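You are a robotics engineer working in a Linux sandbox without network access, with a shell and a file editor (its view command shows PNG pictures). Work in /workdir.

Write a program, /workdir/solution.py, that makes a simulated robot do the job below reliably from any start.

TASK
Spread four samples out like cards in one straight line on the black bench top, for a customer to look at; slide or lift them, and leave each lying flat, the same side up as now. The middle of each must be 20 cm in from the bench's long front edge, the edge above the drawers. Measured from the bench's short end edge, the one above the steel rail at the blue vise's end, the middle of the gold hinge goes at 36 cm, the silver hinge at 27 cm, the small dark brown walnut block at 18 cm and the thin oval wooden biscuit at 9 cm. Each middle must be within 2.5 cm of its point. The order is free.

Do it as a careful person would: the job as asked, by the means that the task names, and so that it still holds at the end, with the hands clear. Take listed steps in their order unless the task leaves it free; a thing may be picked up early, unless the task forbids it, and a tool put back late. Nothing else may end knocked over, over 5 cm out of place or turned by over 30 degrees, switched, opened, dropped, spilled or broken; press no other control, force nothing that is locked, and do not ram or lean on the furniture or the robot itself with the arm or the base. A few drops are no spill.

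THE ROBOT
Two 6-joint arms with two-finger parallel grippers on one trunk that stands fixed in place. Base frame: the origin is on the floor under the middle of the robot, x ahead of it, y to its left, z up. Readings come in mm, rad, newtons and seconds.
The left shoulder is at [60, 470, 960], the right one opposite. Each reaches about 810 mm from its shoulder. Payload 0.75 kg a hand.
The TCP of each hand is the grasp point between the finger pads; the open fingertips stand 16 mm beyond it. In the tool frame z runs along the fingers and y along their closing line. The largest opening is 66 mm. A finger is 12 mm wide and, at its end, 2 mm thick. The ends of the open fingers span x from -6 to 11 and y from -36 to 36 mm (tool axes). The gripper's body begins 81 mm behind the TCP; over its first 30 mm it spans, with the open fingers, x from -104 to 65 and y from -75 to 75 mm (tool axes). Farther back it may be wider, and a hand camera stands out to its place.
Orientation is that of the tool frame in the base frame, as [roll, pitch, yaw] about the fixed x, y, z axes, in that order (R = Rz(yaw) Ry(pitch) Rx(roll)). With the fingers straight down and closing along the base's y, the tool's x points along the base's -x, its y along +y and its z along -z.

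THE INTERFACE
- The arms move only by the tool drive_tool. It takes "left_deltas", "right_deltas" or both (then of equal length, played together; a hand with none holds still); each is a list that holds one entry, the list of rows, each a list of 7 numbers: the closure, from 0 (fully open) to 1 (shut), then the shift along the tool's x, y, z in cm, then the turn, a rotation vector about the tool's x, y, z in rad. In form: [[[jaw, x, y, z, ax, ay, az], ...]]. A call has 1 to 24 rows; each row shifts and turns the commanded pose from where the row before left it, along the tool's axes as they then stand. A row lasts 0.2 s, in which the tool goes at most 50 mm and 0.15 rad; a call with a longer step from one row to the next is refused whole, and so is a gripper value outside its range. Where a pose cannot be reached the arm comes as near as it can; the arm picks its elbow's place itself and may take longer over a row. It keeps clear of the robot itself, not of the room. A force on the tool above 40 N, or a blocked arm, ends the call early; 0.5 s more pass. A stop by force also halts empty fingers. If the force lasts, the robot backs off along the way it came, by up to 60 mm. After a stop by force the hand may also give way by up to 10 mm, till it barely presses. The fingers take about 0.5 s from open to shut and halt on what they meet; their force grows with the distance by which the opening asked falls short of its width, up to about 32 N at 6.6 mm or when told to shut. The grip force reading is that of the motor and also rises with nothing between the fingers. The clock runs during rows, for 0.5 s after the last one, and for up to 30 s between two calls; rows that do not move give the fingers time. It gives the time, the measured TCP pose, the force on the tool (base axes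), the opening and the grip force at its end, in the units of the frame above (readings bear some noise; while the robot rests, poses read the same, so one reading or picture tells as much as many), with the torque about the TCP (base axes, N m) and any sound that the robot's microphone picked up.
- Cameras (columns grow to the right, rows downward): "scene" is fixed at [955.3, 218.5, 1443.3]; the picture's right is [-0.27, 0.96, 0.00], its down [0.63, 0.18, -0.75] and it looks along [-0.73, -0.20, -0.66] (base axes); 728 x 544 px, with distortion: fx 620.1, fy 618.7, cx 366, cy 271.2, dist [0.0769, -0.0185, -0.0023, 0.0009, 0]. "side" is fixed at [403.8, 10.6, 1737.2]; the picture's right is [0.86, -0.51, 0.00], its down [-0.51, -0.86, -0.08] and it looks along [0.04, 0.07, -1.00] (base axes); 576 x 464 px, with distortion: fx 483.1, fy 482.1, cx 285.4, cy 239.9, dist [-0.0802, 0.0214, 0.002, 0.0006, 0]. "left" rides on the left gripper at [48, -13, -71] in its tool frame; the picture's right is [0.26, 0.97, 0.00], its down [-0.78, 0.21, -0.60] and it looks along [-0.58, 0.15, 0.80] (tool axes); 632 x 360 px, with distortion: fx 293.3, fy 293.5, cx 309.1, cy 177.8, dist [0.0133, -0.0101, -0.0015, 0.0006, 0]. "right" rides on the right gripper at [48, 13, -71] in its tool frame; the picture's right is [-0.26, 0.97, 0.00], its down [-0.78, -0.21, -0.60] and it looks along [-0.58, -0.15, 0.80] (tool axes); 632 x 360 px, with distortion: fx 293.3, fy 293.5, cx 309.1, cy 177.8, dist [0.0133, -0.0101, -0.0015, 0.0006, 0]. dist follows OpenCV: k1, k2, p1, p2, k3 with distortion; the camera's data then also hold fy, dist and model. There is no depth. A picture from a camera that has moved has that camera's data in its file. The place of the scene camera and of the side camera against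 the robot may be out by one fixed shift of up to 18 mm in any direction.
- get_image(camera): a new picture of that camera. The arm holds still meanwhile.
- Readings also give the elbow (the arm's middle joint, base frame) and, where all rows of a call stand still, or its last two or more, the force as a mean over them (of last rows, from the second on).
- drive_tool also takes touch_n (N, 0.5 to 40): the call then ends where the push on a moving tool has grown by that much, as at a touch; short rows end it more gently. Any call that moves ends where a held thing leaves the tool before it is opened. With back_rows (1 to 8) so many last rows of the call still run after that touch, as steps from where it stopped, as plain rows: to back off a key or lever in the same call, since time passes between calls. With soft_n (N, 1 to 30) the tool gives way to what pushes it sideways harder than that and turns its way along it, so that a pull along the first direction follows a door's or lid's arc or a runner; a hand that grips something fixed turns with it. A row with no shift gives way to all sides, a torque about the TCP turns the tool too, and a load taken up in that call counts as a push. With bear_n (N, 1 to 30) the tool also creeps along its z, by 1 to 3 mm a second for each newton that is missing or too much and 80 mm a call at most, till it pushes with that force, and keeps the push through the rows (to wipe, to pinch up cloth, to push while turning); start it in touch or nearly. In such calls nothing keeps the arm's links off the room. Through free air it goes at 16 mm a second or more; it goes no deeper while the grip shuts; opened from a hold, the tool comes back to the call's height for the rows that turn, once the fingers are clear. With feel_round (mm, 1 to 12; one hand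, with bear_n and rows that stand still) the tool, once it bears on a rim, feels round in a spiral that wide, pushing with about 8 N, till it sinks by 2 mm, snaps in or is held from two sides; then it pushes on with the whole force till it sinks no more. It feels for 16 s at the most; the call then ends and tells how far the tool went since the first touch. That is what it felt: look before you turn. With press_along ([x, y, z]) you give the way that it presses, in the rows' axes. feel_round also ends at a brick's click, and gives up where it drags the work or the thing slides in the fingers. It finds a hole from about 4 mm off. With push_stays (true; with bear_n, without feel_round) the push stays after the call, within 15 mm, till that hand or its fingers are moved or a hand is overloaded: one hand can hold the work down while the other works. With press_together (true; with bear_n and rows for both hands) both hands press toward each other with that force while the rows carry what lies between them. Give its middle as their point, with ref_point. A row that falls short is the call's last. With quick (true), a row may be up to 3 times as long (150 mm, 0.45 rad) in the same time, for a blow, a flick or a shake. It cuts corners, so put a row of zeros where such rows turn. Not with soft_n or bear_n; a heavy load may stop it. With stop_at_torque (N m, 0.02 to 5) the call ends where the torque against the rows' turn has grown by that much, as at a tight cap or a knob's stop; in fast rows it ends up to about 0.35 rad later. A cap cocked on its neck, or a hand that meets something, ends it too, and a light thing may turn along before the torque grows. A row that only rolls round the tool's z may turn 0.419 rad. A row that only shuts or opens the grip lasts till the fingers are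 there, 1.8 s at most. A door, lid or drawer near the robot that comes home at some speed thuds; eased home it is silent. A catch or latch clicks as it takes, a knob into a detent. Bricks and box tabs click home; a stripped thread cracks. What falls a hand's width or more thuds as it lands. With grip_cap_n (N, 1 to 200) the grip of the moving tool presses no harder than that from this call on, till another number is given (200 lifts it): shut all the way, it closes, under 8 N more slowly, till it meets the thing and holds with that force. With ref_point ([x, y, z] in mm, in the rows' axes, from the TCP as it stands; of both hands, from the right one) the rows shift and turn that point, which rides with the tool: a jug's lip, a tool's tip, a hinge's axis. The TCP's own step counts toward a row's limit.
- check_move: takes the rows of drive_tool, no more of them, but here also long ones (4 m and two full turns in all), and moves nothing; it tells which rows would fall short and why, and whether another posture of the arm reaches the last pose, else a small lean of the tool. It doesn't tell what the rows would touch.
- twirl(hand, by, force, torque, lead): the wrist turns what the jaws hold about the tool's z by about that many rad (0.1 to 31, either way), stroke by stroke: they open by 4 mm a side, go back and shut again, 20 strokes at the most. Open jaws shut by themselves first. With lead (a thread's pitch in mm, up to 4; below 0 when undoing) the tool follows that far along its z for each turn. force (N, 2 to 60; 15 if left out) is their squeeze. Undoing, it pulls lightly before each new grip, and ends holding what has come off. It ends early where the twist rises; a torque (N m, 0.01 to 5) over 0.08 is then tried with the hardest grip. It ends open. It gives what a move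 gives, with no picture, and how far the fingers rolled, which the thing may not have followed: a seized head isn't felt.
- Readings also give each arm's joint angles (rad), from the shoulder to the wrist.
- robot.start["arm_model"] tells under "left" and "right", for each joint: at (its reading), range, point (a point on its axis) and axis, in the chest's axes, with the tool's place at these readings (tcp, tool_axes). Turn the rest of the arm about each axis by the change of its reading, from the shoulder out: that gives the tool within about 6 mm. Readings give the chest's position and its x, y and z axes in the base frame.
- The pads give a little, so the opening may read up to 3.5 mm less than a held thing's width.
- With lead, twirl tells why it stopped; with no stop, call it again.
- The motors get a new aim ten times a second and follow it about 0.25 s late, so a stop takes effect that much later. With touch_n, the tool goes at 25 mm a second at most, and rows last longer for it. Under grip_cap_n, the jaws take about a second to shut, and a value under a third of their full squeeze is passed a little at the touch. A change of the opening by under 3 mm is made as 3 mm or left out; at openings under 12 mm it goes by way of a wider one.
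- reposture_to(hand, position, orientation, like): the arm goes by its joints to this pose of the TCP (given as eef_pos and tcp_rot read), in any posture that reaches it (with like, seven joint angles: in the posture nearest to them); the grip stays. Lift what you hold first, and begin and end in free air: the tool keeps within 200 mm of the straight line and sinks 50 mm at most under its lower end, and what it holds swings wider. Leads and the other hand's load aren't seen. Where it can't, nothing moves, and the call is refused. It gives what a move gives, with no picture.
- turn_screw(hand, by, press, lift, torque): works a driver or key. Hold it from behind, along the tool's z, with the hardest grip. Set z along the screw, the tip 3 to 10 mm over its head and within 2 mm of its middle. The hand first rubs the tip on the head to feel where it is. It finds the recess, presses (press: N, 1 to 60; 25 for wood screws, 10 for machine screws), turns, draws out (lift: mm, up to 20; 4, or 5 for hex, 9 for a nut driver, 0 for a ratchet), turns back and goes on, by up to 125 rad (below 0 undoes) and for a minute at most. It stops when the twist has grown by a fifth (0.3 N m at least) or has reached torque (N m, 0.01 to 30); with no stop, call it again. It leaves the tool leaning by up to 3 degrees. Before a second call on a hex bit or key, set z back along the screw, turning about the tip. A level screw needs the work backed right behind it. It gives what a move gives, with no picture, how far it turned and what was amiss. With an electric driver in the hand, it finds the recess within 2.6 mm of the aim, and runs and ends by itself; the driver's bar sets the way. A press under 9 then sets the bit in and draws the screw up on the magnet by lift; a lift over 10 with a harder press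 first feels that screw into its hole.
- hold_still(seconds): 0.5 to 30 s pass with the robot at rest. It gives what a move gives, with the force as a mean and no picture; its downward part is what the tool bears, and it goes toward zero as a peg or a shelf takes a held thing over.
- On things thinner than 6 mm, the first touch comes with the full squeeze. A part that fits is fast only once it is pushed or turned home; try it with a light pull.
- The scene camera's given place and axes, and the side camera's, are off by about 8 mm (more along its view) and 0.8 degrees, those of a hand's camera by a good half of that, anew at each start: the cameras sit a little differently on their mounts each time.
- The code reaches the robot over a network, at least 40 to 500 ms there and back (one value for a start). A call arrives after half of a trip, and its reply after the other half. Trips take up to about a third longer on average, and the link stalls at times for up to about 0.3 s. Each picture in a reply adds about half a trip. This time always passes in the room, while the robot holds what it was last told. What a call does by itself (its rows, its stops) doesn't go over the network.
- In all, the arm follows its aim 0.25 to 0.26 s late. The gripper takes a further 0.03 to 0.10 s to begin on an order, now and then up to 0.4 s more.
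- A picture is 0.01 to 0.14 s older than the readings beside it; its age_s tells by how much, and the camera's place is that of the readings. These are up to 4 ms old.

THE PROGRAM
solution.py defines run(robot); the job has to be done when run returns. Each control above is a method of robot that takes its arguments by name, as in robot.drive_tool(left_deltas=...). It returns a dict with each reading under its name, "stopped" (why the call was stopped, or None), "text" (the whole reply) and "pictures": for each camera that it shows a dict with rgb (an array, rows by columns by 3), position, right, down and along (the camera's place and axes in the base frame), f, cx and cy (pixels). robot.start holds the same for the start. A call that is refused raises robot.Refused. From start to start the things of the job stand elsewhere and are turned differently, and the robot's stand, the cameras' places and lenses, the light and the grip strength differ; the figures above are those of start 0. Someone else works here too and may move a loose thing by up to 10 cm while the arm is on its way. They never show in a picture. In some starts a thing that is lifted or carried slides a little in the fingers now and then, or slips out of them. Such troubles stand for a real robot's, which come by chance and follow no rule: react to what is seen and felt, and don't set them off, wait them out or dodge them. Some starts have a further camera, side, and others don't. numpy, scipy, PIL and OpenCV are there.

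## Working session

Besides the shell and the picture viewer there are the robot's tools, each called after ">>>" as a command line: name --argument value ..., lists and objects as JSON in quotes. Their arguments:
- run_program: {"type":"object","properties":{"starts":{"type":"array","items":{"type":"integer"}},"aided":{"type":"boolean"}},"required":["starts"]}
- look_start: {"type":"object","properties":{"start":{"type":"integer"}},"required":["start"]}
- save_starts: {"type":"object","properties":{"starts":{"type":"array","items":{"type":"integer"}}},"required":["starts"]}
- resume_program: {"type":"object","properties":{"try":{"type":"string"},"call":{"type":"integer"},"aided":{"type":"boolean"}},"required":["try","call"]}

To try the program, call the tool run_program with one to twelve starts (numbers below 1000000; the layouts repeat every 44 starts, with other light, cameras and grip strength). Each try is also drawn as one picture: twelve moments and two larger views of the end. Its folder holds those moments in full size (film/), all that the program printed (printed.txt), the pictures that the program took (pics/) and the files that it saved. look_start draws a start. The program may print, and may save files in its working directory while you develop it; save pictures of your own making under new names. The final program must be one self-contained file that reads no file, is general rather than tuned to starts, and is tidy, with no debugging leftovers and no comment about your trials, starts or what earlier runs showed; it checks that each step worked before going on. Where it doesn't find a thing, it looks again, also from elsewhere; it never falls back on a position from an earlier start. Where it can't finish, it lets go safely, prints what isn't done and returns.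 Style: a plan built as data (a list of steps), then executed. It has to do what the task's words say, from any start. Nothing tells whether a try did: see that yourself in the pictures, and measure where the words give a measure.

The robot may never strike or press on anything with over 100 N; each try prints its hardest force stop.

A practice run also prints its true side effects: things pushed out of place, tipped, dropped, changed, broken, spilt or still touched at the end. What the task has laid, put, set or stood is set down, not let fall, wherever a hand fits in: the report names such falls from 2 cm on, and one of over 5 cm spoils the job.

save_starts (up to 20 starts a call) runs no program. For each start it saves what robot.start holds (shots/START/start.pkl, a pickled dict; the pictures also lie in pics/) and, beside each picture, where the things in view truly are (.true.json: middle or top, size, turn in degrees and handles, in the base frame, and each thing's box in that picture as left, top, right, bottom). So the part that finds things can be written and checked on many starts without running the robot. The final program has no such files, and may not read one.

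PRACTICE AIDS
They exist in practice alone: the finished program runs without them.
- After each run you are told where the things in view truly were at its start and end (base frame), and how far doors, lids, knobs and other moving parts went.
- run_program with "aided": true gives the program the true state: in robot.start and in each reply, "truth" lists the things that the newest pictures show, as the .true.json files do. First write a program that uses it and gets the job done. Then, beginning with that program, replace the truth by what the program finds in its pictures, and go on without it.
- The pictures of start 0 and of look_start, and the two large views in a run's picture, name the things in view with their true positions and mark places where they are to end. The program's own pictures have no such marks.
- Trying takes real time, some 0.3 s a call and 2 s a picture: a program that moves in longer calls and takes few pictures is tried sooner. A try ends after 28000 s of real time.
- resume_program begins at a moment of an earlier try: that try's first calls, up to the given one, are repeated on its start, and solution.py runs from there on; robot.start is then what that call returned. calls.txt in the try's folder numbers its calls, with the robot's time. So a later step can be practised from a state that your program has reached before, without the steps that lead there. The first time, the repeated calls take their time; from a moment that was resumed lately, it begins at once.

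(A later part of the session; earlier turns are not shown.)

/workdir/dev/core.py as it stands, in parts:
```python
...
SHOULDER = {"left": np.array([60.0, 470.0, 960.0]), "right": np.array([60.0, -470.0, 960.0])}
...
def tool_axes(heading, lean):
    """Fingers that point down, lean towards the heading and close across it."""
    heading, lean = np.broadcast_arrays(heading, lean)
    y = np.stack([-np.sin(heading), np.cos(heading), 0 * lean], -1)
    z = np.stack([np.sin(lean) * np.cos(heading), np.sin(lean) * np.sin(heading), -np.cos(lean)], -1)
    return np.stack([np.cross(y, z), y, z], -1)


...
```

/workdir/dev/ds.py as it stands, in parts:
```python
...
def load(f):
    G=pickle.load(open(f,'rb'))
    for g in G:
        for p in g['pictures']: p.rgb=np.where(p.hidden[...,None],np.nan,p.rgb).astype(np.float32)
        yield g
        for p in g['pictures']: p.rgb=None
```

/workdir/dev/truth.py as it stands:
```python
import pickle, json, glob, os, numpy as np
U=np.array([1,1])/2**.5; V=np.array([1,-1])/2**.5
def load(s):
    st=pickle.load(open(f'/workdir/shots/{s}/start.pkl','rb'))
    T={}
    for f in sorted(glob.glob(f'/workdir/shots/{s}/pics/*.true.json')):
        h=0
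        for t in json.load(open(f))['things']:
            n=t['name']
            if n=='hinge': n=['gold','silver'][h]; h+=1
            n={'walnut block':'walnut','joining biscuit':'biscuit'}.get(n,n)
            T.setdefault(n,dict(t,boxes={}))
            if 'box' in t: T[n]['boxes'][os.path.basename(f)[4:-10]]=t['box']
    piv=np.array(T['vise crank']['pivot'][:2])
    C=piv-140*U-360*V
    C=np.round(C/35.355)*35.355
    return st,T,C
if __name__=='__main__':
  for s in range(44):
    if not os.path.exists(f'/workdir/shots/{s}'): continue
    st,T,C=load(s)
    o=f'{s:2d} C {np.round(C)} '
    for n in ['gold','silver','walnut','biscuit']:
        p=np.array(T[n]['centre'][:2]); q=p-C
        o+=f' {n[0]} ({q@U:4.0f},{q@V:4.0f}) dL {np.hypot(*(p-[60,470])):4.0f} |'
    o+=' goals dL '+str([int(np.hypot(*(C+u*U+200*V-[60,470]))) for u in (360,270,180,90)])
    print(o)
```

```bash
cd /workdir && sed -n 330,660p dev/core.py
```

```text
        for (a, p), (b, q) in itertools.combinations(enumerate(pictures), 2):
            i, j = pair_up(p.specks(), q.specks(), within)
            blur = np.hypot(p.grain(p.specks()[i]), q.grain(q.specks()[j]))
            links.append((a, b, i, j, np.hypot(0.3, 0.25 * blur)[:, None]))

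        def misses(flat):
            fixes = flat.reshape(-1, 6)
            specks = [p.specks(fix) for p, fix in zip(pictures, fixes)]
            apart = np.concatenate([(specks[a][i] - specks[b][j]) / s for a, b, i, j, s in links]).ravel()
            apart /= np.mean(1 + fixes[:, 5] / heights)  # so that shrinking the map gains nothing
            return np.r_[apart / (1 + apart ** 2) ** 0.25, (fixes / doubts).ravel()]

        fit = least_squares(misses, np.ravel([p.fix for p in pictures]), x_scale=doubts.ravel(), max_nfev=15)
        for picture, fix in zip(pictures, fit.x.reshape(-1, 6)):
            picture.fix = fix


def merge(pictures):
    """The pictures' specks as one set of marks; of three or more pictures, two must show each."""
    specks = np.vstack([p.specks() for p in pictures])
    weights = np.concatenate([1 / (1 + p.grain(p.specks()) ** 2) for p in pictures])
    tree, used, marks = cKDTree(specks), np.zeros(len(specks), bool), []
    for k in np.argsort(-weights):
        group = [] if used[k] else [m for m in tree.query_ball_point(specks[k], 2) if not used[m]]
        used[group] = True
        if len(group) >= (1 if len(pictures) < 3 else 2):
            marks.append(np.average(specks[group], 0, weights[group]))
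    return np.array(marks).reshape(-1, 2)


def join(pictures):
    """The most of the pictures, fitted together."""
    pictures = sorted(pictures, key=lambda p: (p.camera in HANDS, -len(p.speck_rays)))
    for anchor in pictures:
        joined = [anchor]
        for picture in pictures * 2:
            if picture not in joined and locate(picture, merge(joined), share=0.2):
                joined.append(picture)
        if len(joined) > len(pictures) / 2:
            adjust(joined)
            return joined
    raise Setback("the pictures of the bench do not fit together")


# ------------------------------------------------------------------ finding bench and samples

CELL = 2
GRID = np.dstack(np.meshgrid(np.arange(-20.0, 580, CELL), np.arange(-20.0, 330, CELL)))  # bench measures
PATCH = np.dstack(np.meshgrid(*[np.arange(-60.0, 61, CELL)] * 2))
HEADINGS = np.radians(np.arange(0, 180, 5))
LIKELY, CERTAIN = 0.4, 0.52  # scores of a sample's match


def blend(maps, weights, fade=0.3):
    """The mean of what the pictures show, fading to 0 where they show little."""
    weights = np.where(np.isnan(maps), 0, weights)
    return (np.nan_to_num(maps) * weights).sum(0) / (weights.sum(0) + fade)


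def sweep(field, kernel, total=None):
    """The field's sum under the kernel at every place, over the kernel's own sum or another total."""
    kernel = kernel / (kernel.sum() if total is None else total)
    return cv2.filter2D(field.astype(np.float32), -1, kernel, borderType=cv2.BORDER_CONSTANT)


class Bench:
    """The top's near corner: the front edge runs from it to the left, the end edge to the right."""

    def __init__(self, pictures):
        self.marks = merge(pictures)
        field = blend([slopes(p.tones(raised(FINE))[1], 1, 0.02) for p in pictures],
                      [p.weight(FINE) for p in pictures])
        steep = np.abs(field) > 0.1
        points, field = FINE[steep], field[steep]
        near = cKDTree(self.marks).query(points)[0] < 70
        points, field = points[near], field[near]

        def edge(inward):
            """Length and foot of the best line, just outside the marks, where warm turns to black."""
            first = np.percentile(self.marks @ way(inward), 3)
            votes, at = np.histogram(points @ way(inward), np.arange(first - 70, first + 15, 0.5),
                                     weights=-(field * np.exp(-1j * inward)).real)
            votes = np.convolve(votes, np.hanning(9), "same")
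            return votes.max() / 2, (at[votes.argmax()] + 0.25) * way(inward)

        self.heading = max(np.radians(np.arange(0, 90, 0.25)), key=lambda a: edge(a)[0] + edge(a - np.pi / 2)[0])
        lengths, feet = zip(edge(self.heading), edge(self.heading - np.pi / 2))
        if min(lengths) < 120:
            raise Setback("the bench's edges are not to be seen")
        self.corner = sum(feet)
        self.axes = way(np.array([self.heading, self.heading - np.pi / 2]))

    def point(self, measures):
        """The point that lies so far from the end edge and from the front edge."""
        return self.corner + np.asarray(measures, float) @ self.axes

    def measures(self, xy):
        return (xy - self.corner) @ self.axes.T


def evidence(sample, pictures, bench):
    """Maps of the outline's slopes, as they would lie on the top, and of the warmth."""
    xy, on_top = bench.point(GRID), (GRID > 1).all(-1)
    outlines, warmths, weights, trusts = [], [], [], []
    for picture in pictures:
        face, foot = picture.tones(raised(xy, sample.size[2])), picture.tones(raised(xy))
        bare = foot[1][on_top & ~np.isnan(foot[1])]
        far, near = (slopes(np.tensordot(sample.contrast, tones[:2], 1), CELL, 0.015 + 0.02 * sample.contrast[0])
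                     for tones in (face, foot))
        # A camera sees the far sides of an outline at the upper face and the near sides at the foot.
        away = (GRID - bench.measures(picture.pose()[0][:2])) @ [1, -1j]
        outlines.append(far * ((far * away).real < 0) + near * ((near * away).real > 0))
        warmths.append(face[1] - (np.median(bare) if bare.size else 0))
        weights.append(picture.weight(xy) * on_top)
        trusts.append(weights[-1] * (1 - 0.9 * np.nan_to_num(face[2])))
    return blend(outlines, weights), blend(warmths, trusts, fade=0.02)


def match(sample, pictures, bench):
    """For each heading and place: how well the outline and the tint fit, with black top all round."""
    outline, warmth = evidence(sample, pictures, bench)
    inflow = -(np.gradient(outline.real, axis=1) + np.gradient(outline.imag, axis=0))
    ruled_out, fits = sample.warmth
    tint = sweep(warmth, np.linalg.norm(PATCH, axis=-1) < 0.45 * sample.size[1])
    tint = np.clip((tint - ruled_out) / (fits - ruled_out), 0, 1)
    scores = []
    for heading in HEADINGS:
        depth = depth_inside(sample, PATCH, heading)
        shape = np.clip(0.5 + depth / CELL, 0, 1)
        rim = np.hypot(*np.gradient(shape))
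        rim_on_top = np.maximum(sweep((GRID > 3).all(-1), rim), 0.7)
        surround = sweep(np.clip((warmth - 0.05) / 0.15, 0, 1), (depth < -5) & (depth > -12))
        scores.append(tint * sweep(inflow, shape, rim.sum()) / rim_on_top - 0.5 * surround)
    return np.array(scores) * ((GRID > 0) & (GRID < WORK_AREA)).all(-1)


def find_samples(pictures, bench, expected):
    """The poses of the samples that show, the clearest first. One that has moved must be certain."""
    scores = {name: match(sample, pictures, bench) for name, sample in SAMPLES.items()}
    found = {}
    while scores:
        name = max(scores, key=lambda n: scores[n].max())
        best = scores.pop(name)
        k, y, x = np.unravel_index(best.argmax(), best.shape)
        xy = bench.point(GRID[y, x])
        moved = name in expected and np.linalg.norm(xy - expected[name][:2]) > 12
        if best[k, y, x] > (CERTAIN if moved else LIKELY):
            found[name] = np.r_[xy, bench.heading - HEADINGS[k]]
            depth = depth_inside(SAMPLES[name], GRID - GRID[y, x], HEADINGS[k])
            for other in scores:
                scores[other] *= depth < 6 - SAMPLES[other].size[1] / 2
    return found


# --------------------------------------------------------------------------------- planning

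Move = namedtuple("Move", "name hand heading lean turn path")  # path: where the middle is to go
LEAF = 17.0  # from a hinge's knuckle to the middle of a leaf
FINGER_ROOM = 12.0  # on either side of a sample that is to be pinched
VIEW_HEIGHT = 90.0
BODY_CORNERS = np.vstack([box((-30, 20), (-75, 75), (-81,)), box((-104,), (-30, 30), (-81,))])


def over(value, limit, scale):
    """A cost that begins at the limit and reaches 1 a scale beyond it."""
    return (np.maximum(0, value - limit) / scale) ** 2


def touch_point(name, pose, towards):
    """Where the fingertips go: a pinch at the middle; a slide on the leaf that trails."""
    if SAMPLES[name].means == "pinch":
        return pose[:2]
    across = way(pose[2] + np.pi / 2)
    return pose[:2] - LEAF * across * (1 if across @ (towards - pose[:2]) > 0 else -1)


def touch_height(sample):
    return 0 if sample.means == "pinch" else sample.size[2]


def viewpoint(xy, heading, lean):
    """The place of the fingertips from which the hand's camera sees that point whole."""
    back = VIEW_HEIGHT * np.tan(np.asarray(lean)[..., None] + np.radians(13))
    return raised(xy - back * way(heading), VIEW_HEIGHT)


def strain(hand, tips, axes, bench):
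    """The cost of a hand's pose: a stretched arm, or a gripper near the things at the back."""
    reach = np.linalg.norm(tips + axes @ (WRIST - TIP) - SHOULDER[hand], axis=-1)
    body = tips[..., None, :] + (BODY_CORNERS - TIP) @ np.swapaxes(axes, -1, -2)
    depth = bench.measures(body[..., :2])[..., 1].max(-1)
    return over(reach, EASY_REACH, 18) + over(depth, KEEP_IN_FRONT_OF, 6) + np.where(reach > FULL_REACH, np.inf, 0)


def best_hold(name, hand, pose, goal, others, bench):
    """Cost, heading, lean and turn of the best way in which this hand can take the sample along."""
    sample, start = SAMPLES[name], touch_point(name, pose, goal)
    end = goal + start - pose[:2]
    outward = np.arctan2(*((start + end) / 2 - SHOULDER[hand][:2])[::-1])
    leans = np.radians(np.arange(23, 42, 3))  # beyond these the fingertips lose their hold
    if sample.means == "pinch":
        headings = pose[2] + np.radians(np.add.outer([0, 180], [-16, -8, 0, 8, 16]).ravel())
        heading, lean, turn = box(headings, leans, np.radians(np.arange(-105, 106, 7.5))).T
        fingers = (30, sample.size[1] + 2 * FINGER_ROOM + 10)
        cost = over(np.abs(wrapped(heading - pose[2], np.pi)), 0, 0.12) + np.abs(turn) / 0.5
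        cost += over(np.abs(wrapped(heading + turn - bench.heading, np.pi / 2)), 0.05, 0.25)
        last_heading = heading + turn
    else:
        heading, lean, turn = box(outward + np.radians([-15, 0, 15]), leans, [0]).T
        fingers, cost, last_heading = (30, 10), 0, 0 * heading + pose[2]
    cost += over(lean, np.radians(33), 0.08)
    cost += over(-clearance(np.c_[np.tile(goal, (len(heading), 1)), last_heading], sample.size, others), -10, 3)
    for xy, facing in ((start, heading), (end, heading + turn)):
        axes = tool_axes(facing, lean)
        cost += strain(hand, raised(xy), axes, bench) + 0.3 * strain(hand, viewpoint(xy, facing, lean), axes, bench)
        cost += over(np.abs(wrapped(facing - outward)), 0.3, 1) + over(np.abs(wrapped(facing - outward)), 2, 0.05)
        cost += over(-clearance(np.c_[xy - 5 * way(facing), facing], fingers, others), -3, 2)
    k = cost.argmin()
    return cost[k], heading[k], lean[k], turn[k]


def best_route(name, pose, goal, turn, others, bench):
    """Cost and corners of the best path, straight or with one bend, that keeps off the other samples."""
    bends = np.vstack([(pose[:2] + goal) / 2, bench.point(box(range(30, 470, 15), range(45, 216, 15), [0])[:, :2])])
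    share = np.linspace(0, 1, 20)[:, None]
    paths = np.concatenate([pose[:2] + share * (bends[:, None] - pose[:2]),
                            bends[:, None] + share * (goal - bends[:, None])], 1)
    strides = np.linalg.norm(np.diff(paths, axis=1), axis=2)
    headings = pose[2] + turn * strides.cumsum(1) / (strides.sum(1, keepdims=True) + 1e-6)
    room = clearance(np.dstack([paths[:, 1:], headings]), SAMPLES[name].size, others)
    cost = (strides * (1 + over(-room, -18, 4) + over(-room, 0, 0.3))).sum(1) / 100
    cost[1:] += 0.3
    k = cost.argmin()
    return cost[k], [goal] if k == 0 else [bends[k], goal]


def best_move(name, goal, poses, bench, failures):
    """The cheapest move of a sample to that point: its cost, the move and the pose that results."""
    pose, others = poses[name], {other: poses[other] for other in poses if other != name}
    holds = {hand: best_hold(name, hand, pose, goal, others, bench) for hand in HANDS}
    hand = min(HANDS, key=lambda h: holds[h][0] + 8 * failures[name, h])
    cost, heading, lean, turn = holds[hand]
    detour, path = best_route(name, pose, goal, turn, others, bench)
    last_heading = heading + turn if SAMPLES[name].means == "pinch" else pose[2]
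    return cost + detour, Move(name, hand, heading, lean, turn, path), np.r_[goal, last_heading]


def plan_moves(names, poses, bench, failures):
    """The moves in their cheapest order, or, where all orders are blocked, one that makes room."""
    goals = {name: bench.point(sample.goal) for name, sample in SAMPLES.items()}

    @lru_cache(None)
    def outcome(order):
        if not order:
            return 0, [], poses
        total, moves, before = outcome(order[:-1])
        cost, move, pose = best_move(order[-1], goals[order[-1]], before, bench, failures)
        return total + cost, moves + [move], {**before, move.name: pose}

    total, moves, _ = min(map(outcome, itertools.permutations(names)), key=lambda result: result[0])
    if total < 150:
        return moves
    options = [(total, moves)]
    for name in names:
        if any(clearance(np.r_[goals[other], poses[other][2]], SAMPLES[other].size, {name: poses[name]}) < 5
               for other in names if other != name):
            for spot in bench.point(box(range(70, 400, 55), [90], [0])[:, :2]):
                cost, move, _ = best_move(name, spot, poses, bench, failures)
                options.append((100 + cost, [move]))
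    return min(options, key=lambda option: option[0])[1] if np.isfinite(min(o[0] for o in options)) else []


def plan_steps(moves):
    return [(step, move) for move in moves for step in STEPS[SAMPLES[move.name].means]]


# ----------------------------------------------------------------------------------- moving

PRESS = 4.0  # N, of the fingertips on a hinge or on the top
SQUEEZE = 18.0  # N
HOVER = 16.0
CREEP = 3.0  # leaning fingertips slide this far ahead as they come to bear
CARRY_HEIGHT = 9.0


class Arm:
    """One arm. Its soft joints trail their command, so every move starts from where it has got to."""

    def __init__(self, job, hand):
        self.job, self.hand = job, hand
        self.aim = read_pose(job.readings, hand)[1]  # the commanded axes, in which rows are given
        self.closure = 0.0
        self.shift, self.twist = np.zeros(3), np.eye(3)  # from its readings to where it truly is

    @property
    def axes(self):
        return self.twist @ read_pose(self.job.readings, self.hand)[1]

    @property
    def tips(self):
        return read_pose(self.job.readings, self.hand)[0] + self.shift + self.axes @ TIP

    @property
    def opening(self):
        return self.job.readings[self.hand + "_finger_gap"]

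    def learn(self, picture, readings):
        """Takes over the fix of a picture that this hand took at those readings."""
        tcp = read_pose(readings, self.hand)[0]
        self.twist = cv2.Rodrigues(picture.fix[:3])[0]
        self.shift = picture.pose()[0] + self.twist @ (tcp - picture.given_place) - tcp

    def move(self, shift=(0, 0, 0), turn=(0, 0, 0), opening=None, stride=35, rests=0, bear=None, **options):
        """Shifts and turns the command along the base axes; with bear, it presses down meanwhile."""
        if opening is not None:
            self.closure = 1 - min(opening / FULL_OPENING, 1)
        count = int(max(1, np.ceil(np.linalg.norm(shift) / stride), np.ceil(np.linalg.norm(turn) / 0.12)))
        steps = [(np.divide(shift, count), np.divide(turn, count))] * count + [(np.zeros(3), np.zeros(3))] * rests
        for first in range(0, len(steps), 24):
            if bear:
                options.update(bear_n=bear, press_along=(-UP @ self.aim).tolist())
            rows = []
            for step, swing in steps[first:first + 24]:
                rows.append(np.r_[self.closure, step @ self.aim / 10, swing @ self.aim].tolist())
                self.aim = Rotation.from_rotvec(swing).as_matrix() @ self.aim
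            try:
                self.job.readings = self.job.robot.drive_tool(**{self.hand + "_deltas": [rows]}, **options)
                trouble = self.job.readings["stopped"]
            except self.job.robot.Refused as refusal:
                trouble = refusal
            if trouble:
```

```bash
cd /workdir && sed -n 660,1000p dev/core.py; cat dev/debug.py; cat dev/mk.sh
```

```text
            if trouble:
                self.aim = read_pose(self.job.readings, self.hand)[1]
                raise Setback(f"the {self.hand} arm stopped: {trouble}")

    def go(self, tips, axes, within=np.inf, **options):
        """Takes the fingertips to that place, and corrects a few times while they miss it."""
        for _ in range(5):
            turn = Rotation.from_matrix(axes @ self.axes.T).as_rotvec()
            self.move(tips - self.tips - (axes - self.axes) @ TIP, turn, **options)
            if np.linalg.norm(tips - self.tips) < within:
                break

    def swung(self, tips, axes, rise):
        """The pose that lies so much higher by a turn of the shoulder joint alone."""
        outward = (tips + axes @ (WRIST - TIP) - SHOULDER[self.hand]) * [1, 1, 0]
        turn = Rotation.from_rotvec(np.cross(outward, UP) * rise / (outward @ (tips - SHOULDER[self.hand])))
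        return SHOULDER[self.hand] + turn.apply(tips - SHOULDER[self.hand]), turn.as_matrix() @ axes

    def swing(self, rise, stride):
        """Up or down by the shoulder alone, so that the play of the other joints shifts nothing."""
        self.go(*self.swung(self.tips, self.axes, rise), stride=stride)

    def rise(self, height, stride=15):
        """Up, until the fingertips are that high above the top."""
        for _ in range(6):
            missing = BENCH_Z + height - self.tips[2]
            if missing > 0:
                self.swing(max(missing + 3, 10), stride)

    def land(self, height):
        """Down to a face at about that height, and on until it bears. Returns where it met the face."""
        for _ in range(3):
            spare = self.tips[2] - BENCH_Z - height
            if spare > 3:
                self.swing(-spare, stride=6)
        met = self.tips
        for _ in range(3):
            before = self.tips[2]
            self.move(rests=8, bear=PRESS)
            if before - self.tips[2] < 2.5:
                return met
            met = self.tips
        raise Setback(f"the {self.hand} hand met nothing on its way down")


# ------------------------------------------------------------------------------------ the work

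class Job:
    def __init__(self, robot):
        self.robot, self.readings = robot, robot.start
        self.arms = {hand: Arm(self, hand) for hand in HANDS}
        self.cameras = [*HANDS, *(name for name in ("scene", "side") if name in robot.start["pictures"])]
        self.mounts = {camera: np.zeros(3) for camera in self.cameras}
        self.fixes = {camera: np.zeros(6) for camera in self.cameras}
        self.bench = None
        self.poses = {}
        self.moves_made, self.failures = Counter(), Counter()
        self.resting = set()
        self.offset = np.zeros(2)  # from the fingertips to the middle of the sample that they move
        self.floor = 0.0  # the height at which the fingertips last came to bear

    # Looking

    def expose(self, cameras):
        return [(camera, self.robot.get_image(camera=camera)["pictures"][camera], self.readings)
                for camera in cameras]

    def develop(self, exposures):
        """The pictures that fit the bench's marks. The first lot is used to find the bench."""
        if self.bench is None:
            for hand in HANDS:
                self.mounts[hand] = mount_error([exposure for exposure in exposures if exposure[0] == hand])
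        pictures = [Picture(exposure, self.mounts[exposure[0]], self.fixes[exposure[0]]) for exposure in exposures]
        if self.bench is None:
            fitting = join(pictures)
            self.bench = Bench(fitting)
        else:
            fitting = [picture for picture in pictures if locate(picture, self.bench.marks, share=0.33)]
        for picture, (camera, _, readings) in zip(pictures, exposures):
            if picture in fitting:
                self.fixes[camera] = picture.fix
                if camera in HANDS:
                    self.arms[camera].learn(picture, readings)
        return fitting

    def note(self, pictures, expected):
        """Updates the samples' poses from the pictures, and returns those that they show."""
        found = find_samples(pictures, self.bench, expected) if pictures else {}
        self.poses.update(found)
        return found

    def post(self, hand, station):
        tips, heading, lean = station[hand]
        self.arms[hand].rise(VIEW_HEIGHT - 20)
        self.arms[hand].go(np.array(tips, float), tool_axes(*np.radians([heading, lean])), opening=FULL_OPENING)

    def rest(self, hands):
        for hand in hands:
            if hand not in self.resting:
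                self.post(hand, SURVEY[-1])
                self.resting.add(hand)

    def survey(self):
        """Looks at the whole work area from several sides, and from others if a sample is missing."""
        for stations in (SURVEY, SECOND_SURVEY):
            exposures = []
            self.resting.clear()
            for station in stations:
                for hand in sorted(HANDS, key=lambda h: -abs(station[h][0][1])):
                    self.post(hand, station)
                exposures += self.expose(self.cameras if station is stations[-1] else HANDS)
            self.resting.update(HANDS)
            pictures = self.develop(exposures)
            self.poses.clear()
            if len(self.note(pictures, {})) == len(SAMPLES):
                break

    def miss(self, name):
        return np.linalg.norm(self.poses[name][:2] - self.bench.point(SAMPLES[name].goal))

    def misplaced(self):
        return [name for name in self.poses
                if self.miss(name) > GOOD_WITHIN[min(self.moves_made[name], len(GOOD_WITHIN) - 1)]]

    def look(self, expected):
        """Looks with every camera as it stands."""
        return self.note(self.develop(self.expose(self.cameras)), expected)

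    def verify(self, move, expected, within=8):
        """What shows must lie as expected. Returns whether the sample of this move shows."""
        found = self.look(expected)
        for name, pose in found.items():
            if name not in expected:
                raise Setback(f"the {name} has turned up")
            off = np.linalg.norm(pose[:2] - expected[name][:2])
            if off > within or name == move.name and abs(wrapped(pose[2] - expected[name][2], np.pi)) > 0.3:
                raise Setback(f"the {name} does not lie as expected ({off:.0f} mm off)")
        return move.name in found

    def expect(self, move, pose):
        """The sample of this move must show at that pose."""
        del self.poses[move.name]
        if not self.verify(move, {**self.poses, move.name: pose}):
            raise Setback(f"the {move.name} is not to be seen")

    def stand_off(self, arm, xy, heading, lean):
        arm.rise(VIEW_HEIGHT / 2)
        arm.go(viewpoint(xy, heading, lean), tool_axes(heading, lean), within=25, opening=FULL_OPENING)

    # The steps of a move

    def view(self, move):
        self.rest(hand for hand in HANDS if hand != move.hand)
        self.resting.discard(move.hand)
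        self.stand_off(self.arms[move.hand], self.poses[move.name][:2], move.heading, move.lean)

    def confirm(self, move):
        self.expect(move, self.poses[move.name])

    def hovering(self, move):
        """The pose of the fingertips just above where they are to come down."""
        sample = SAMPLES[move.name]
        point = touch_point(move.name, self.poses[move.name], move.path[-1]) - CREEP * way(move.heading)
        return self.arms[move.hand].swung(raised(point, touch_height(sample)), tool_axes(move.heading, move.lean),
                                          sample.size[2] + HOVER)

    def hover(self, move):
        arm, sample = self.arms[move.hand], SAMPLES[move.name]
        tips, axes = self.hovering(move)
        opening = sample.size[1] + 2 * FINGER_ROOM if sample.means == "pinch" else 0
        arm.go(0.3 * arm.tips + 0.7 * tips, axes, opening=opening, rests=2)
        arm.go(tips, axes, within=5, stride=15)

    def reconfirm(self, move):
        """The hand may hide the sample now, but nothing may show elsewhere than before."""
        before = dict(self.poses)
        self.verify(move, before, within=14)
        self.poses = before

    def touch_down(self, move):
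        arm, height = self.arms[move.hand], touch_height(SAMPLES[move.name])
        self.moves_made[move.name] += 1
        self.offset = self.poses[move.name][:2] - arm.land(height)[:2]
        self.floor = arm.tips[2] - BENCH_Z
        if abs(self.floor - height) > 9:
            raise Setback(f"the fingers did not come down as planned at the {move.name}")

    def drag(self, move):
        """What the arm lags behind these legs it makes up as the fingertips come off."""
        arm = self.arms[move.hand]
        for leg in np.diff([arm.tips[:2] + self.offset, *move.path], axis=0):
            arm.move(np.r_[leg, 0], stride=10, bear=PRESS)

    def grip(self, move):
        arm, along = self.arms[move.hand], way(move.heading)
        arm.move(opening=0, rests=6, grip_cap_n=SQUEEZE)
        self.offset = along * (along @ (self.poses[move.name][:2] - arm.tips[:2]))
        self.feel_hold(move)

    def feel_hold(self, move):
        if not -6 < self.arms[move.hand].opening - SAMPLES[move.name].size[1] < 5:
            raise Setback(f"the fingers do not hold the {move.name}")

    def carry(self, move):
        """The first stretch is aimed low, because the arm rises by itself as its joints come free."""
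        arm = self.arms[move.hand]
        arm.rise(self.floor + 4, stride=8)
        corners = np.array([arm.tips[:2] + self.offset, *move.path])
        corners[-1] -= CREEP * way(move.heading + move.turn)
        lengths = np.r_[0, np.linalg.norm(np.diff(corners, axis=0), axis=1).cumsum()]
        shares = np.linspace(0, 1, 3 + int(max(lengths[-1] / 30, abs(move.turn) / 0.25)))[1:]
        for share in shares:
            self.feel_hold(move)
            middle = [np.interp(share * lengths[-1], lengths, column) for column in corners.T]
            tips = raised(middle - spin(share * move.turn) @ self.offset, self.floor)
            axes = tool_axes(move.heading + share * move.turn, move.lean)
            arm.go(*arm.swung(tips, axes, CARRY_HEIGHT * (share > shares[0])), stride=12)
        self.feel_hold(move)

    def set_down(self, move):
        arm = self.arms[move.hand]
        arm.land(self.floor)
        arm.move(opening=SAMPLES[move.name].size[1] + 2 * FINGER_ROOM, rests=3)

    def withdraw(self, move):
        self.stand_off(self.arms[move.hand], move.path[-1], move.heading + move.turn, move.lean)

    def check(self, move):
        pose = self.poses[move.name]
        heading = move.heading + move.turn if SAMPLES[move.name].means == "pinch" else pose[2]
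        self.expect(move, np.r_[move.path[-1], heading])

    # The whole

    def let_go(self):
        """Sets down whatever a hand may hold and stands off. Tells whether a hand was down."""
        low = [arm for arm in self.arms.values() if arm.tips[2] < BENCH_Z + VIEW_HEIGHT / 2]
        for arm in low:
            if arm.closure == 1 and arm.opening > 8:
                arm.move(rests=16, bear=PRESS)
                arm.move(opening=arm.opening + 2 * FINGER_ROOM, rests=3)
            fingers = arm.axes[:, 2]
            self.stand_off(arm, arm.tips[:2], np.arctan2(fingers[1], fingers[0]), np.arccos(-fingers[2]))
        return bool(low)

    def perform(self, steps):
        for step, move in steps:
            try:
                getattr(self, step)(move)
            except Setback:
                self.failures[move.name, move.hand] += step not in ("confirm", "reconfirm", "check")
                raise

    def work(self):
        surveyed = False
        for _ in range(MOST_PLANS):
            try:
                if self.let_go():
                    self.look(self.poses)
                names = [name for name in self.misplaced() if self.moves_made[name] < MOST_MOVES]
                if not surveyed and (not names or len(self.poses) < len(SAMPLES)):
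                    self.survey()
                    surveyed = True
                    continue
                steps = plan_steps(plan_moves(names, self.poses, self.bench, self.failures))
                if not steps:
                    break
                surveyed = False
                self.perform(steps)
            except Setback as setback:
                print(f"{setback}; planning anew")

    def finish(self):
        for _ in range(3):
            try:
                self.let_go()
                self.rest(HANDS)
                break
            except Setback as setback:
                print(setback)
        for name in SAMPLES:
            if name not in self.poses:
                print(f"NOT DONE: the {name} was not found")
            else:
                verdict = "done" if self.miss(name) < ALLOWED_MISS else "NOT DONE"
                print(f"{verdict}: the {name} lies {self.miss(name):.0f} mm from its point")


def run(robot):
    job = Job(robot)
    try:
        job.work()
    finally:
        job.finish()
import sys,pickle,time,numpy as np,cv2,traceback
sys.path.insert(0,'/workdir/dev')
U=np.array([1,1])/2**.5; V=np.array([1,-1])/2**.5
def truth_of(r):
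    T={}; hs=[t for t in r.get('truth',[]) if t['name']=='hinge']
    for t in r.get('truth',[]):
        n={'joining biscuit':'biscuit'}.get(t['name'],t['name'])
        if n=='hinge':
            if len(hs)<2: continue
            n='gold hinge' if t is hs[0] else 'silver hinge'
        if n in('gold hinge','silver hinge','biscuit','walnut block'):
            y=np.radians(t['yaw']); p=np.array(t['centre'],float)
            if 'hinge' in n: p[:2]-=13.5*np.array([np.cos(y),np.sin(y)])
            T[n]=np.r_[p,t['yaw']]
    return T
class Proxy:
    def __init__(s,robot,core,hide=()):
        s.r=robot; s.start=dict(robot.start); s.start['pictures']={k:v for k,v in robot.start['pictures'].items() if k not in hide}
        s.Refused=robot.Refused; s.log=[]; s.f=open('trace.txt','w'); s.job=None; s.T=truth_of(robot.start); s.n=0; s.C=None; s.core=core; s.step=''
        for t in robot.start.get('truth',[]):
            if t['name']=='vise crank': s.C=np.round((np.array(t['pivot'][:2])-140*U-360*V)/35.355)*35.355
    def w(s,*a): print(*a,file=s.f,flush=True)
    def uv(s,p): return np.array([(p[:2]-s.C)@U,(p[:2]-s.C)@V])
    def get_image(s,**k):
        r=s.r.get_image(**k); s.n+=1; s.T.update(truth_of(r))
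        s.log.append(dict(kind='pic',step=s.step,cam=k['camera'],shot=r['pictures'][k['camera']],readings={a:b for a,b in s.job.readings.items() if a not in('pictures','truth')},T=dict(s.T)))
        return r
    def drive_tool(s,**k):
        r=s.r.drive_tool(**k); s.n+=1
        h='left' if 'left_deltas' in k else 'right'; a=s.job.arms[h]; s.job.readings=r
        s.T.update(truth_of(r)); rows=np.array(k[h+'_deltas'][0]); B=s.job.bench
        t=a.tips; m=B.measures(t[:2]) if B else t[:2]; d=a.aim@rows[:,1:4].sum(0)*10; d=np.r_[d[:2]@U,d[:2]@V,d[2]]
        ax=a.axes; o=f"  #{s.n} t{r['time']:.0f} {h[0]} d({d[0]:.0f},{d[1]:.0f},{d[2]:.0f}){' B' if 'bear_n' in k else ''} tip({m[0]:.1f},{m[1]:.1f},{t[2]-860:.1f}) hd {np.degrees(np.arctan2(-ax[0,1],ax[1,1])):.1f} ln {np.degrees(np.arccos(-ax[2,2])):.1f} lvl {np.degrees(ax[2,1]):.1f} F {np.linalg.norm(r[h+'_force']):.0f} gap {r[h+'_finger_gap']} gf {r[h+'_gripper_force']}"
        mv=getattr(s,'move',None)
        if mv is not None and s.C is not None and mv.name in s.T and s.step not in('view','survey'):
            q=s.T[mv.name]; u=s.uv(q); o+=f" | T({u[0]:.1f},{u[1]:.1f},{q[2]-860:.0f},{q[3]:.0f})"
        if r['stopped']: o+=' STOP '+str(r['stopped'])
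        s.w(o); s.log.append(dict(kind='drive',step=s.step,k=k,r={a:b for a,b in r.items() if a not in('pictures','truth')},T=dict(s.T),tips=t,axes=ax))
        return r
def run_debug(robot,core,hide=()):
    P=Proxy(robot,core,hide); J=core.Job
    init=J.__init__
    def new_init(s,r): P.job=s; init(s,r)
    J.__init__=new_init
    def wrap(name):
        f=getattr(J,name)
        def g(s,*a):
            P.step=name
            if a and hasattr(a[0],'hand'):
                m=P.move=a[0]
                P.w(f'{name} {m.name}'+(f" {m.hand} hd {np.degrees(m.heading):.0f} ln {np.degrees(m.lean):.0f} turn {np.degrees(m.turn):.0f} path {[np.round(s.bench.measures(p)).tolist() for p in m.path]}" if name=='view' else ''))
            else: P.w(name)
            try: return f(s,*a)
            except core.Setback as e: P.w('SETBACK',name,e); raise
        setattr(J,name,g)
    for n in set(sum(core.STEPS.values(),[]))|{'survey'}: wrap(n)
    note=J.note
    def new_note(s,pics,expected):
        F=note(s,pics,expected); o=f' SEEN[{"".join(p.camera[:2] for p in pics)}]'
        for n,q in F.items():
            m=s.bench.measures(q[:2]); o+=f' {n[0]}({m[0]:.0f},{m[1]:.0f},{np.degrees(q[2]):.0f})'
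            if P.C is not None and n in P.T: e=m-P.uv(P.T[n]); o+=f'e({e[0]:.0f},{e[1]:.0f})'
        P.w(o); P.log.append(dict(kind='seen',F=F,fixes=[(p.camera,p.fix) for p in pics],bench=(s.bench.corner,s.bench.heading,s.bench.marks))); return F
    J.note=new_note
    try: core.run(P)
    except Exception: P.w(traceback.format_exc()); raise
    finally:
        if P.C is not None: P.w('FINAL',' '.join(f"{n[0]}({e[0]:.1f},{e[1]:.1f}) yaw {q[3]:.0f}" for n,q in P.T.items() for e in [P.uv(q)-core.SAMPLES[n].goal]),list(P.job.moves_made.values()),'calls',P.n,'mounts',P.job.mounts['left'],P.job.mounts['right'])
        pickle.dump(dict(log=P.log,C=P.C),open('log.pkl','wb'))
#!/bin/bash
# builds a development solution.py: the program plus the logging wrapper
cd /workdir; cp dev/core.py solution.py; cat >> solution.py <<F

_run = run
def run(robot):
    import sys, types
    sys.path.insert(0, '/workdir/dev')
    import debug
    core = types.SimpleNamespace(**{**globals(), 'run': _run})
    debug.run_debug(robot, core, hide=${1:-()})
F
```

```bash
cd /workdir && cat dev/t4.py; cat dev/t8.py; cat dev/moved.py; python - <<'E'
import sys; sys.path.insert(0,'dev')
import numpy as np, core
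def reach(h,st):
    t,hd,ln=st; ax=core.tool_axes(*np.radians([hd,ln])); return np.linalg.norm(np.array(t)+ax@(core.WRIST-core.TIP)-core.SHOULDER[h])
for S in (core.SURVEY,core.SECOND_SURVEY):
    for st in S: print([(h,st[h],round(reach(h,st[h]))) for h in st])
for st in [((240,-60,1080),45,5),((250,-70,1075),50,10),((300,-40,1040),55,22),((320,-20,1030),55,28),((330,-30,1030),55,25)]: print(st,reach('right',st))
E
ls runs | tail -30
```

```text
import sys,time,types; sys.path.insert(0,'/workdir/dev')
from core import *
import truth
N={'gold hinge':'gold','silver hinge':'silver','biscuit':'biscuit','walnut block':'walnut'}
for s in range(40):
    st,T,C=truth.load(s)
    B=Bench.__new__(Bench); B.corner=C; B.heading=np.pi/4; B.axes=way(np.array([np.pi/4,-np.pi/4]))
    poses={}
    for n,k in N.items():
        y=np.radians(T[k]['yaw']); p=np.array(T[k]['centre'][:2])
        if 'hinge' in n: p=p-13.5*way(y)
        poses[n]=np.r_[p,y+(0 if k=='biscuit' else np.pi/2)]
    t=time.time(); M=plan_moves(list(N),poses,B); t=time.time()-t; o=''
    for m in M:
        c,_,q=best_move(m.name,m.path[-1],poses,B); sk=np.degrees(wrapped(m.heading-poses[m.name][2],np.pi)); poses[m.name]=q
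        o+=f"| {m.name[0]} {m.hand[0]} h{np.degrees(wrapped(m.heading)):.0f} l{np.degrees(m.lean):.0f}"+(f" s{sk:.0f} t{np.degrees(m.turn):.0f}" if 'hinge' not in m.name else '')+f" p{len(m.path)} c{c:.0f} "
    print(s,f'{t:.1f}',o)
import sys; sys.path.insert(0,'/workdir/dev')
import ds,glob,pickle,numpy as np,cv2,core
from core import *
DROP=eval(sys.argv[2]) if len(sys.argv)>2 else ()
def work(f):
    out=[]
    for g in ds.load(f):
        P=[p for p in g['pictures'] if p.camera not in DROP]
        if not P: continue
        S={n:match(s,P,g['bench']) for n,s in SAMPLES.items()}; M={n:S[n].max(0) for n in S}
        it=iter(S.values()); core.match=lambda *a: next(it); F=core.find_samples(P,g['bench'],{})
        xy=g['bench'].point(GRID); free=np.ones(xy.shape[:2],bool)
        for n,t in g['T'].items(): free&=depth_inside(SAMPLES[n],xy-t[:2],t[2])<-10
        for name in SAMPLES:
            t=g['T'][name]; s=M[name]; d=np.linalg.norm(xy-t[:2],axis=2); j=np.unravel_index((s*free).argmax(),s.shape)
            w=sum(float(p.weight(t[:2]))*(not np.isnan(p.colours(raised(t[None,None,:2]))).any()) for p in P)
            e=np.linalg.norm(F[name][:2]-t[:2]) if name in F else np.nan; a=np.degrees(abs(wrapped(F[name][2]-t[2],np.pi))) if name in F else np.nan
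            out.append((g['run'],g['n'],g['step'],name,w,s[d<8].max(),e,a,s[j],GRID[j]))
    return out
if __name__=='__main__':
    from multiprocessing import Pool
    R=sum(Pool(2).map(work,sorted(glob.glob('/workdir/dev/ds/%s.pkl'%sys.argv[1])),1),[]); N=3
    for name in SAMPLES:
        A=[r for r in R if r[3]==name]; print(name,len(A),'missed',sum(np.isnan(r[6]) for r in A),'true',np.round(np.percentile([r[5] for r in A],[0,5,25,50,90]),2),'false',np.round(np.percentile([r[8] for r in A],[50,90,100]),2),'err',np.round(np.nanpercentile([r[6] for r in A],[50,90,100]),1),'ang',np.round(np.nanpercentile([r[7] for r in A],[50,90,100]),1))
        for r in sorted(A,key=lambda r:r[5])[:N]: print('   low ',*r[:3],'w %.1f s %.2f e %.1f a %.0f'%r[4:8])
        for r in sorted([r for r in A if r[6]>7 or r[7]>10],key=lambda r:-r[6])[:N]: print('   err ',*r[:3],'w %.1f s %.2f e %.1f a %.0f'%r[4:8])
        for r in sorted(A,key=lambda r:-r[8])[:1]: print('   fals',*r[:3],'s %.2f'%r[8],r[9],'(true %.2f)'%r[5])
import pickle,sys,numpy as np
U=np.array([1,1])/2**.5; V=np.array([1,-1])/2**.5
for d in sys.argv[1:]:
    L=pickle.load(open(d+'/log.pkl','rb')); C=L['C']; prev=None; n=0; act=None
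    uv=lambda p:np.round([(p[:2]-C)@U,(p[:2]-C)@V]).astype(int).tolist()
    for e in L['log']:
        if e['kind']=='seen': continue
        n+=1; T=e['T']
        if prev and e['kind']=='drive':
            for k in T:
                if k in prev and np.linalg.norm(T[k][:2]-prev[k][:2])>2.5 and np.linalg.norm(e['tips'][:2]-T[k][:2])>32:
                    print(d[5:],n,e['step'],k,uv(prev[k]),'->',uv(T[k]),'yaw',prev[k][3],T[k][3],'tips',uv(e['tips']),round(e['tips'][2]-860))
        prev=T
[('left', ((260, 170, 1095), -45, 0), 510), ('right', ((330, -140, 1085), 55, 5), 539)]
[('left', ((430, 300, 1055), -55, 15), 478), ('right', ((240, -30, 1095), 45, 0), 598)]
[('left', ((320, 310, 1090), -48, 8), 448), ('right', ((240, -190, 1105), 45, 5), 485)]
[('left', ((350, 150, 1050), -60, 10), 506), ('right', ((240, -190, 1105), 45, 5), 485)]
[('left', ((480, 330, 1030), -35, 20), 471), ('right', ((340, 40, 1050), 45, 10), 633)]
[('left', ((320, 310, 1090), -48, 8), 448), ('right', ((360, -130, 1040), 35, 15), 501)]
[('left', ((320, 310, 1090), -48, 8), 448), ('right', ((240, -190, 1105), 45, 5), 485)]
((240, -60, 1080), 45, 5) 552.7339323714225
((250, -70, 1075), 50, 10) 530.2733113157462
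((300, -40, 1040), 55, 22) 507.8301251408698
((320, -20, 1030), 55, 28) 503.1725268114558
((330, -30, 1030), 55, 25) 511.17005691485645
007_start2
007_start23
007_start3
007_start35
007_start39
007_start5
007_start7
007_start9
008_start0
008_start2
009_start0
009_start1
009_start2
009_start4
010_start14
010_start19
010_start23
010_start29
010_start34
010_start35
010_start6
010_start9
011_start14
011_start19
011_start35
011_start47
011_start49
011_start51
011_start74
011_start9
```

```bash
cd /workdir && python dev/moved.py runs/007* runs/008* runs/009* runs/01[01]* 2>&1 | head -40; python - <<'E'
import sys; sys.path.insert(0,'dev')
import numpy as np, truth
U=np.array([1,1])/2**.5; V=np.array([1,-1])/2**.5
A={}
Cs=[]
for s in range(40):
    st,T,C=truth.load(s); Cs.append(C)
    for k in ('gold','silver','biscuit','walnut'):
        p=np.array(T[k]['centre'][:2])-C; A.setdefault(k,[]).append((p@U,p@V))
for k,a in A.items(): print(k,np.round(np.min(a,0)),np.round(np.max(a,0)))
print(np.unique(np.round(Cs),axis=0,return_counts=True))
E
```

```text
Traceback (most recent call last):
  File "/workdir/dev/moved.py", line 4, in <module>
    L=pickle.load(open(d+'/log.pkl','rb')); C=L['C']; prev=None; n=0; act=None
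                                              ~^^^^^
TypeError: list indices must be integers or slices, not str
gold [282.  90.] [375. 184.]
silver [167.  59.] [305. 152.]
biscuit [ 9. 23.] [165. 206.]
walnut [77. 17.] [234. 212.]
(array([[212.,  -0.],
       [212.,  71.],
       [247., -35.],
       [247.,  35.],
       [247., 106.],
       [283.,   0.],
       [283.,  71.]]), array([11,  5,  5, 11,  1,  2,  5]))
```

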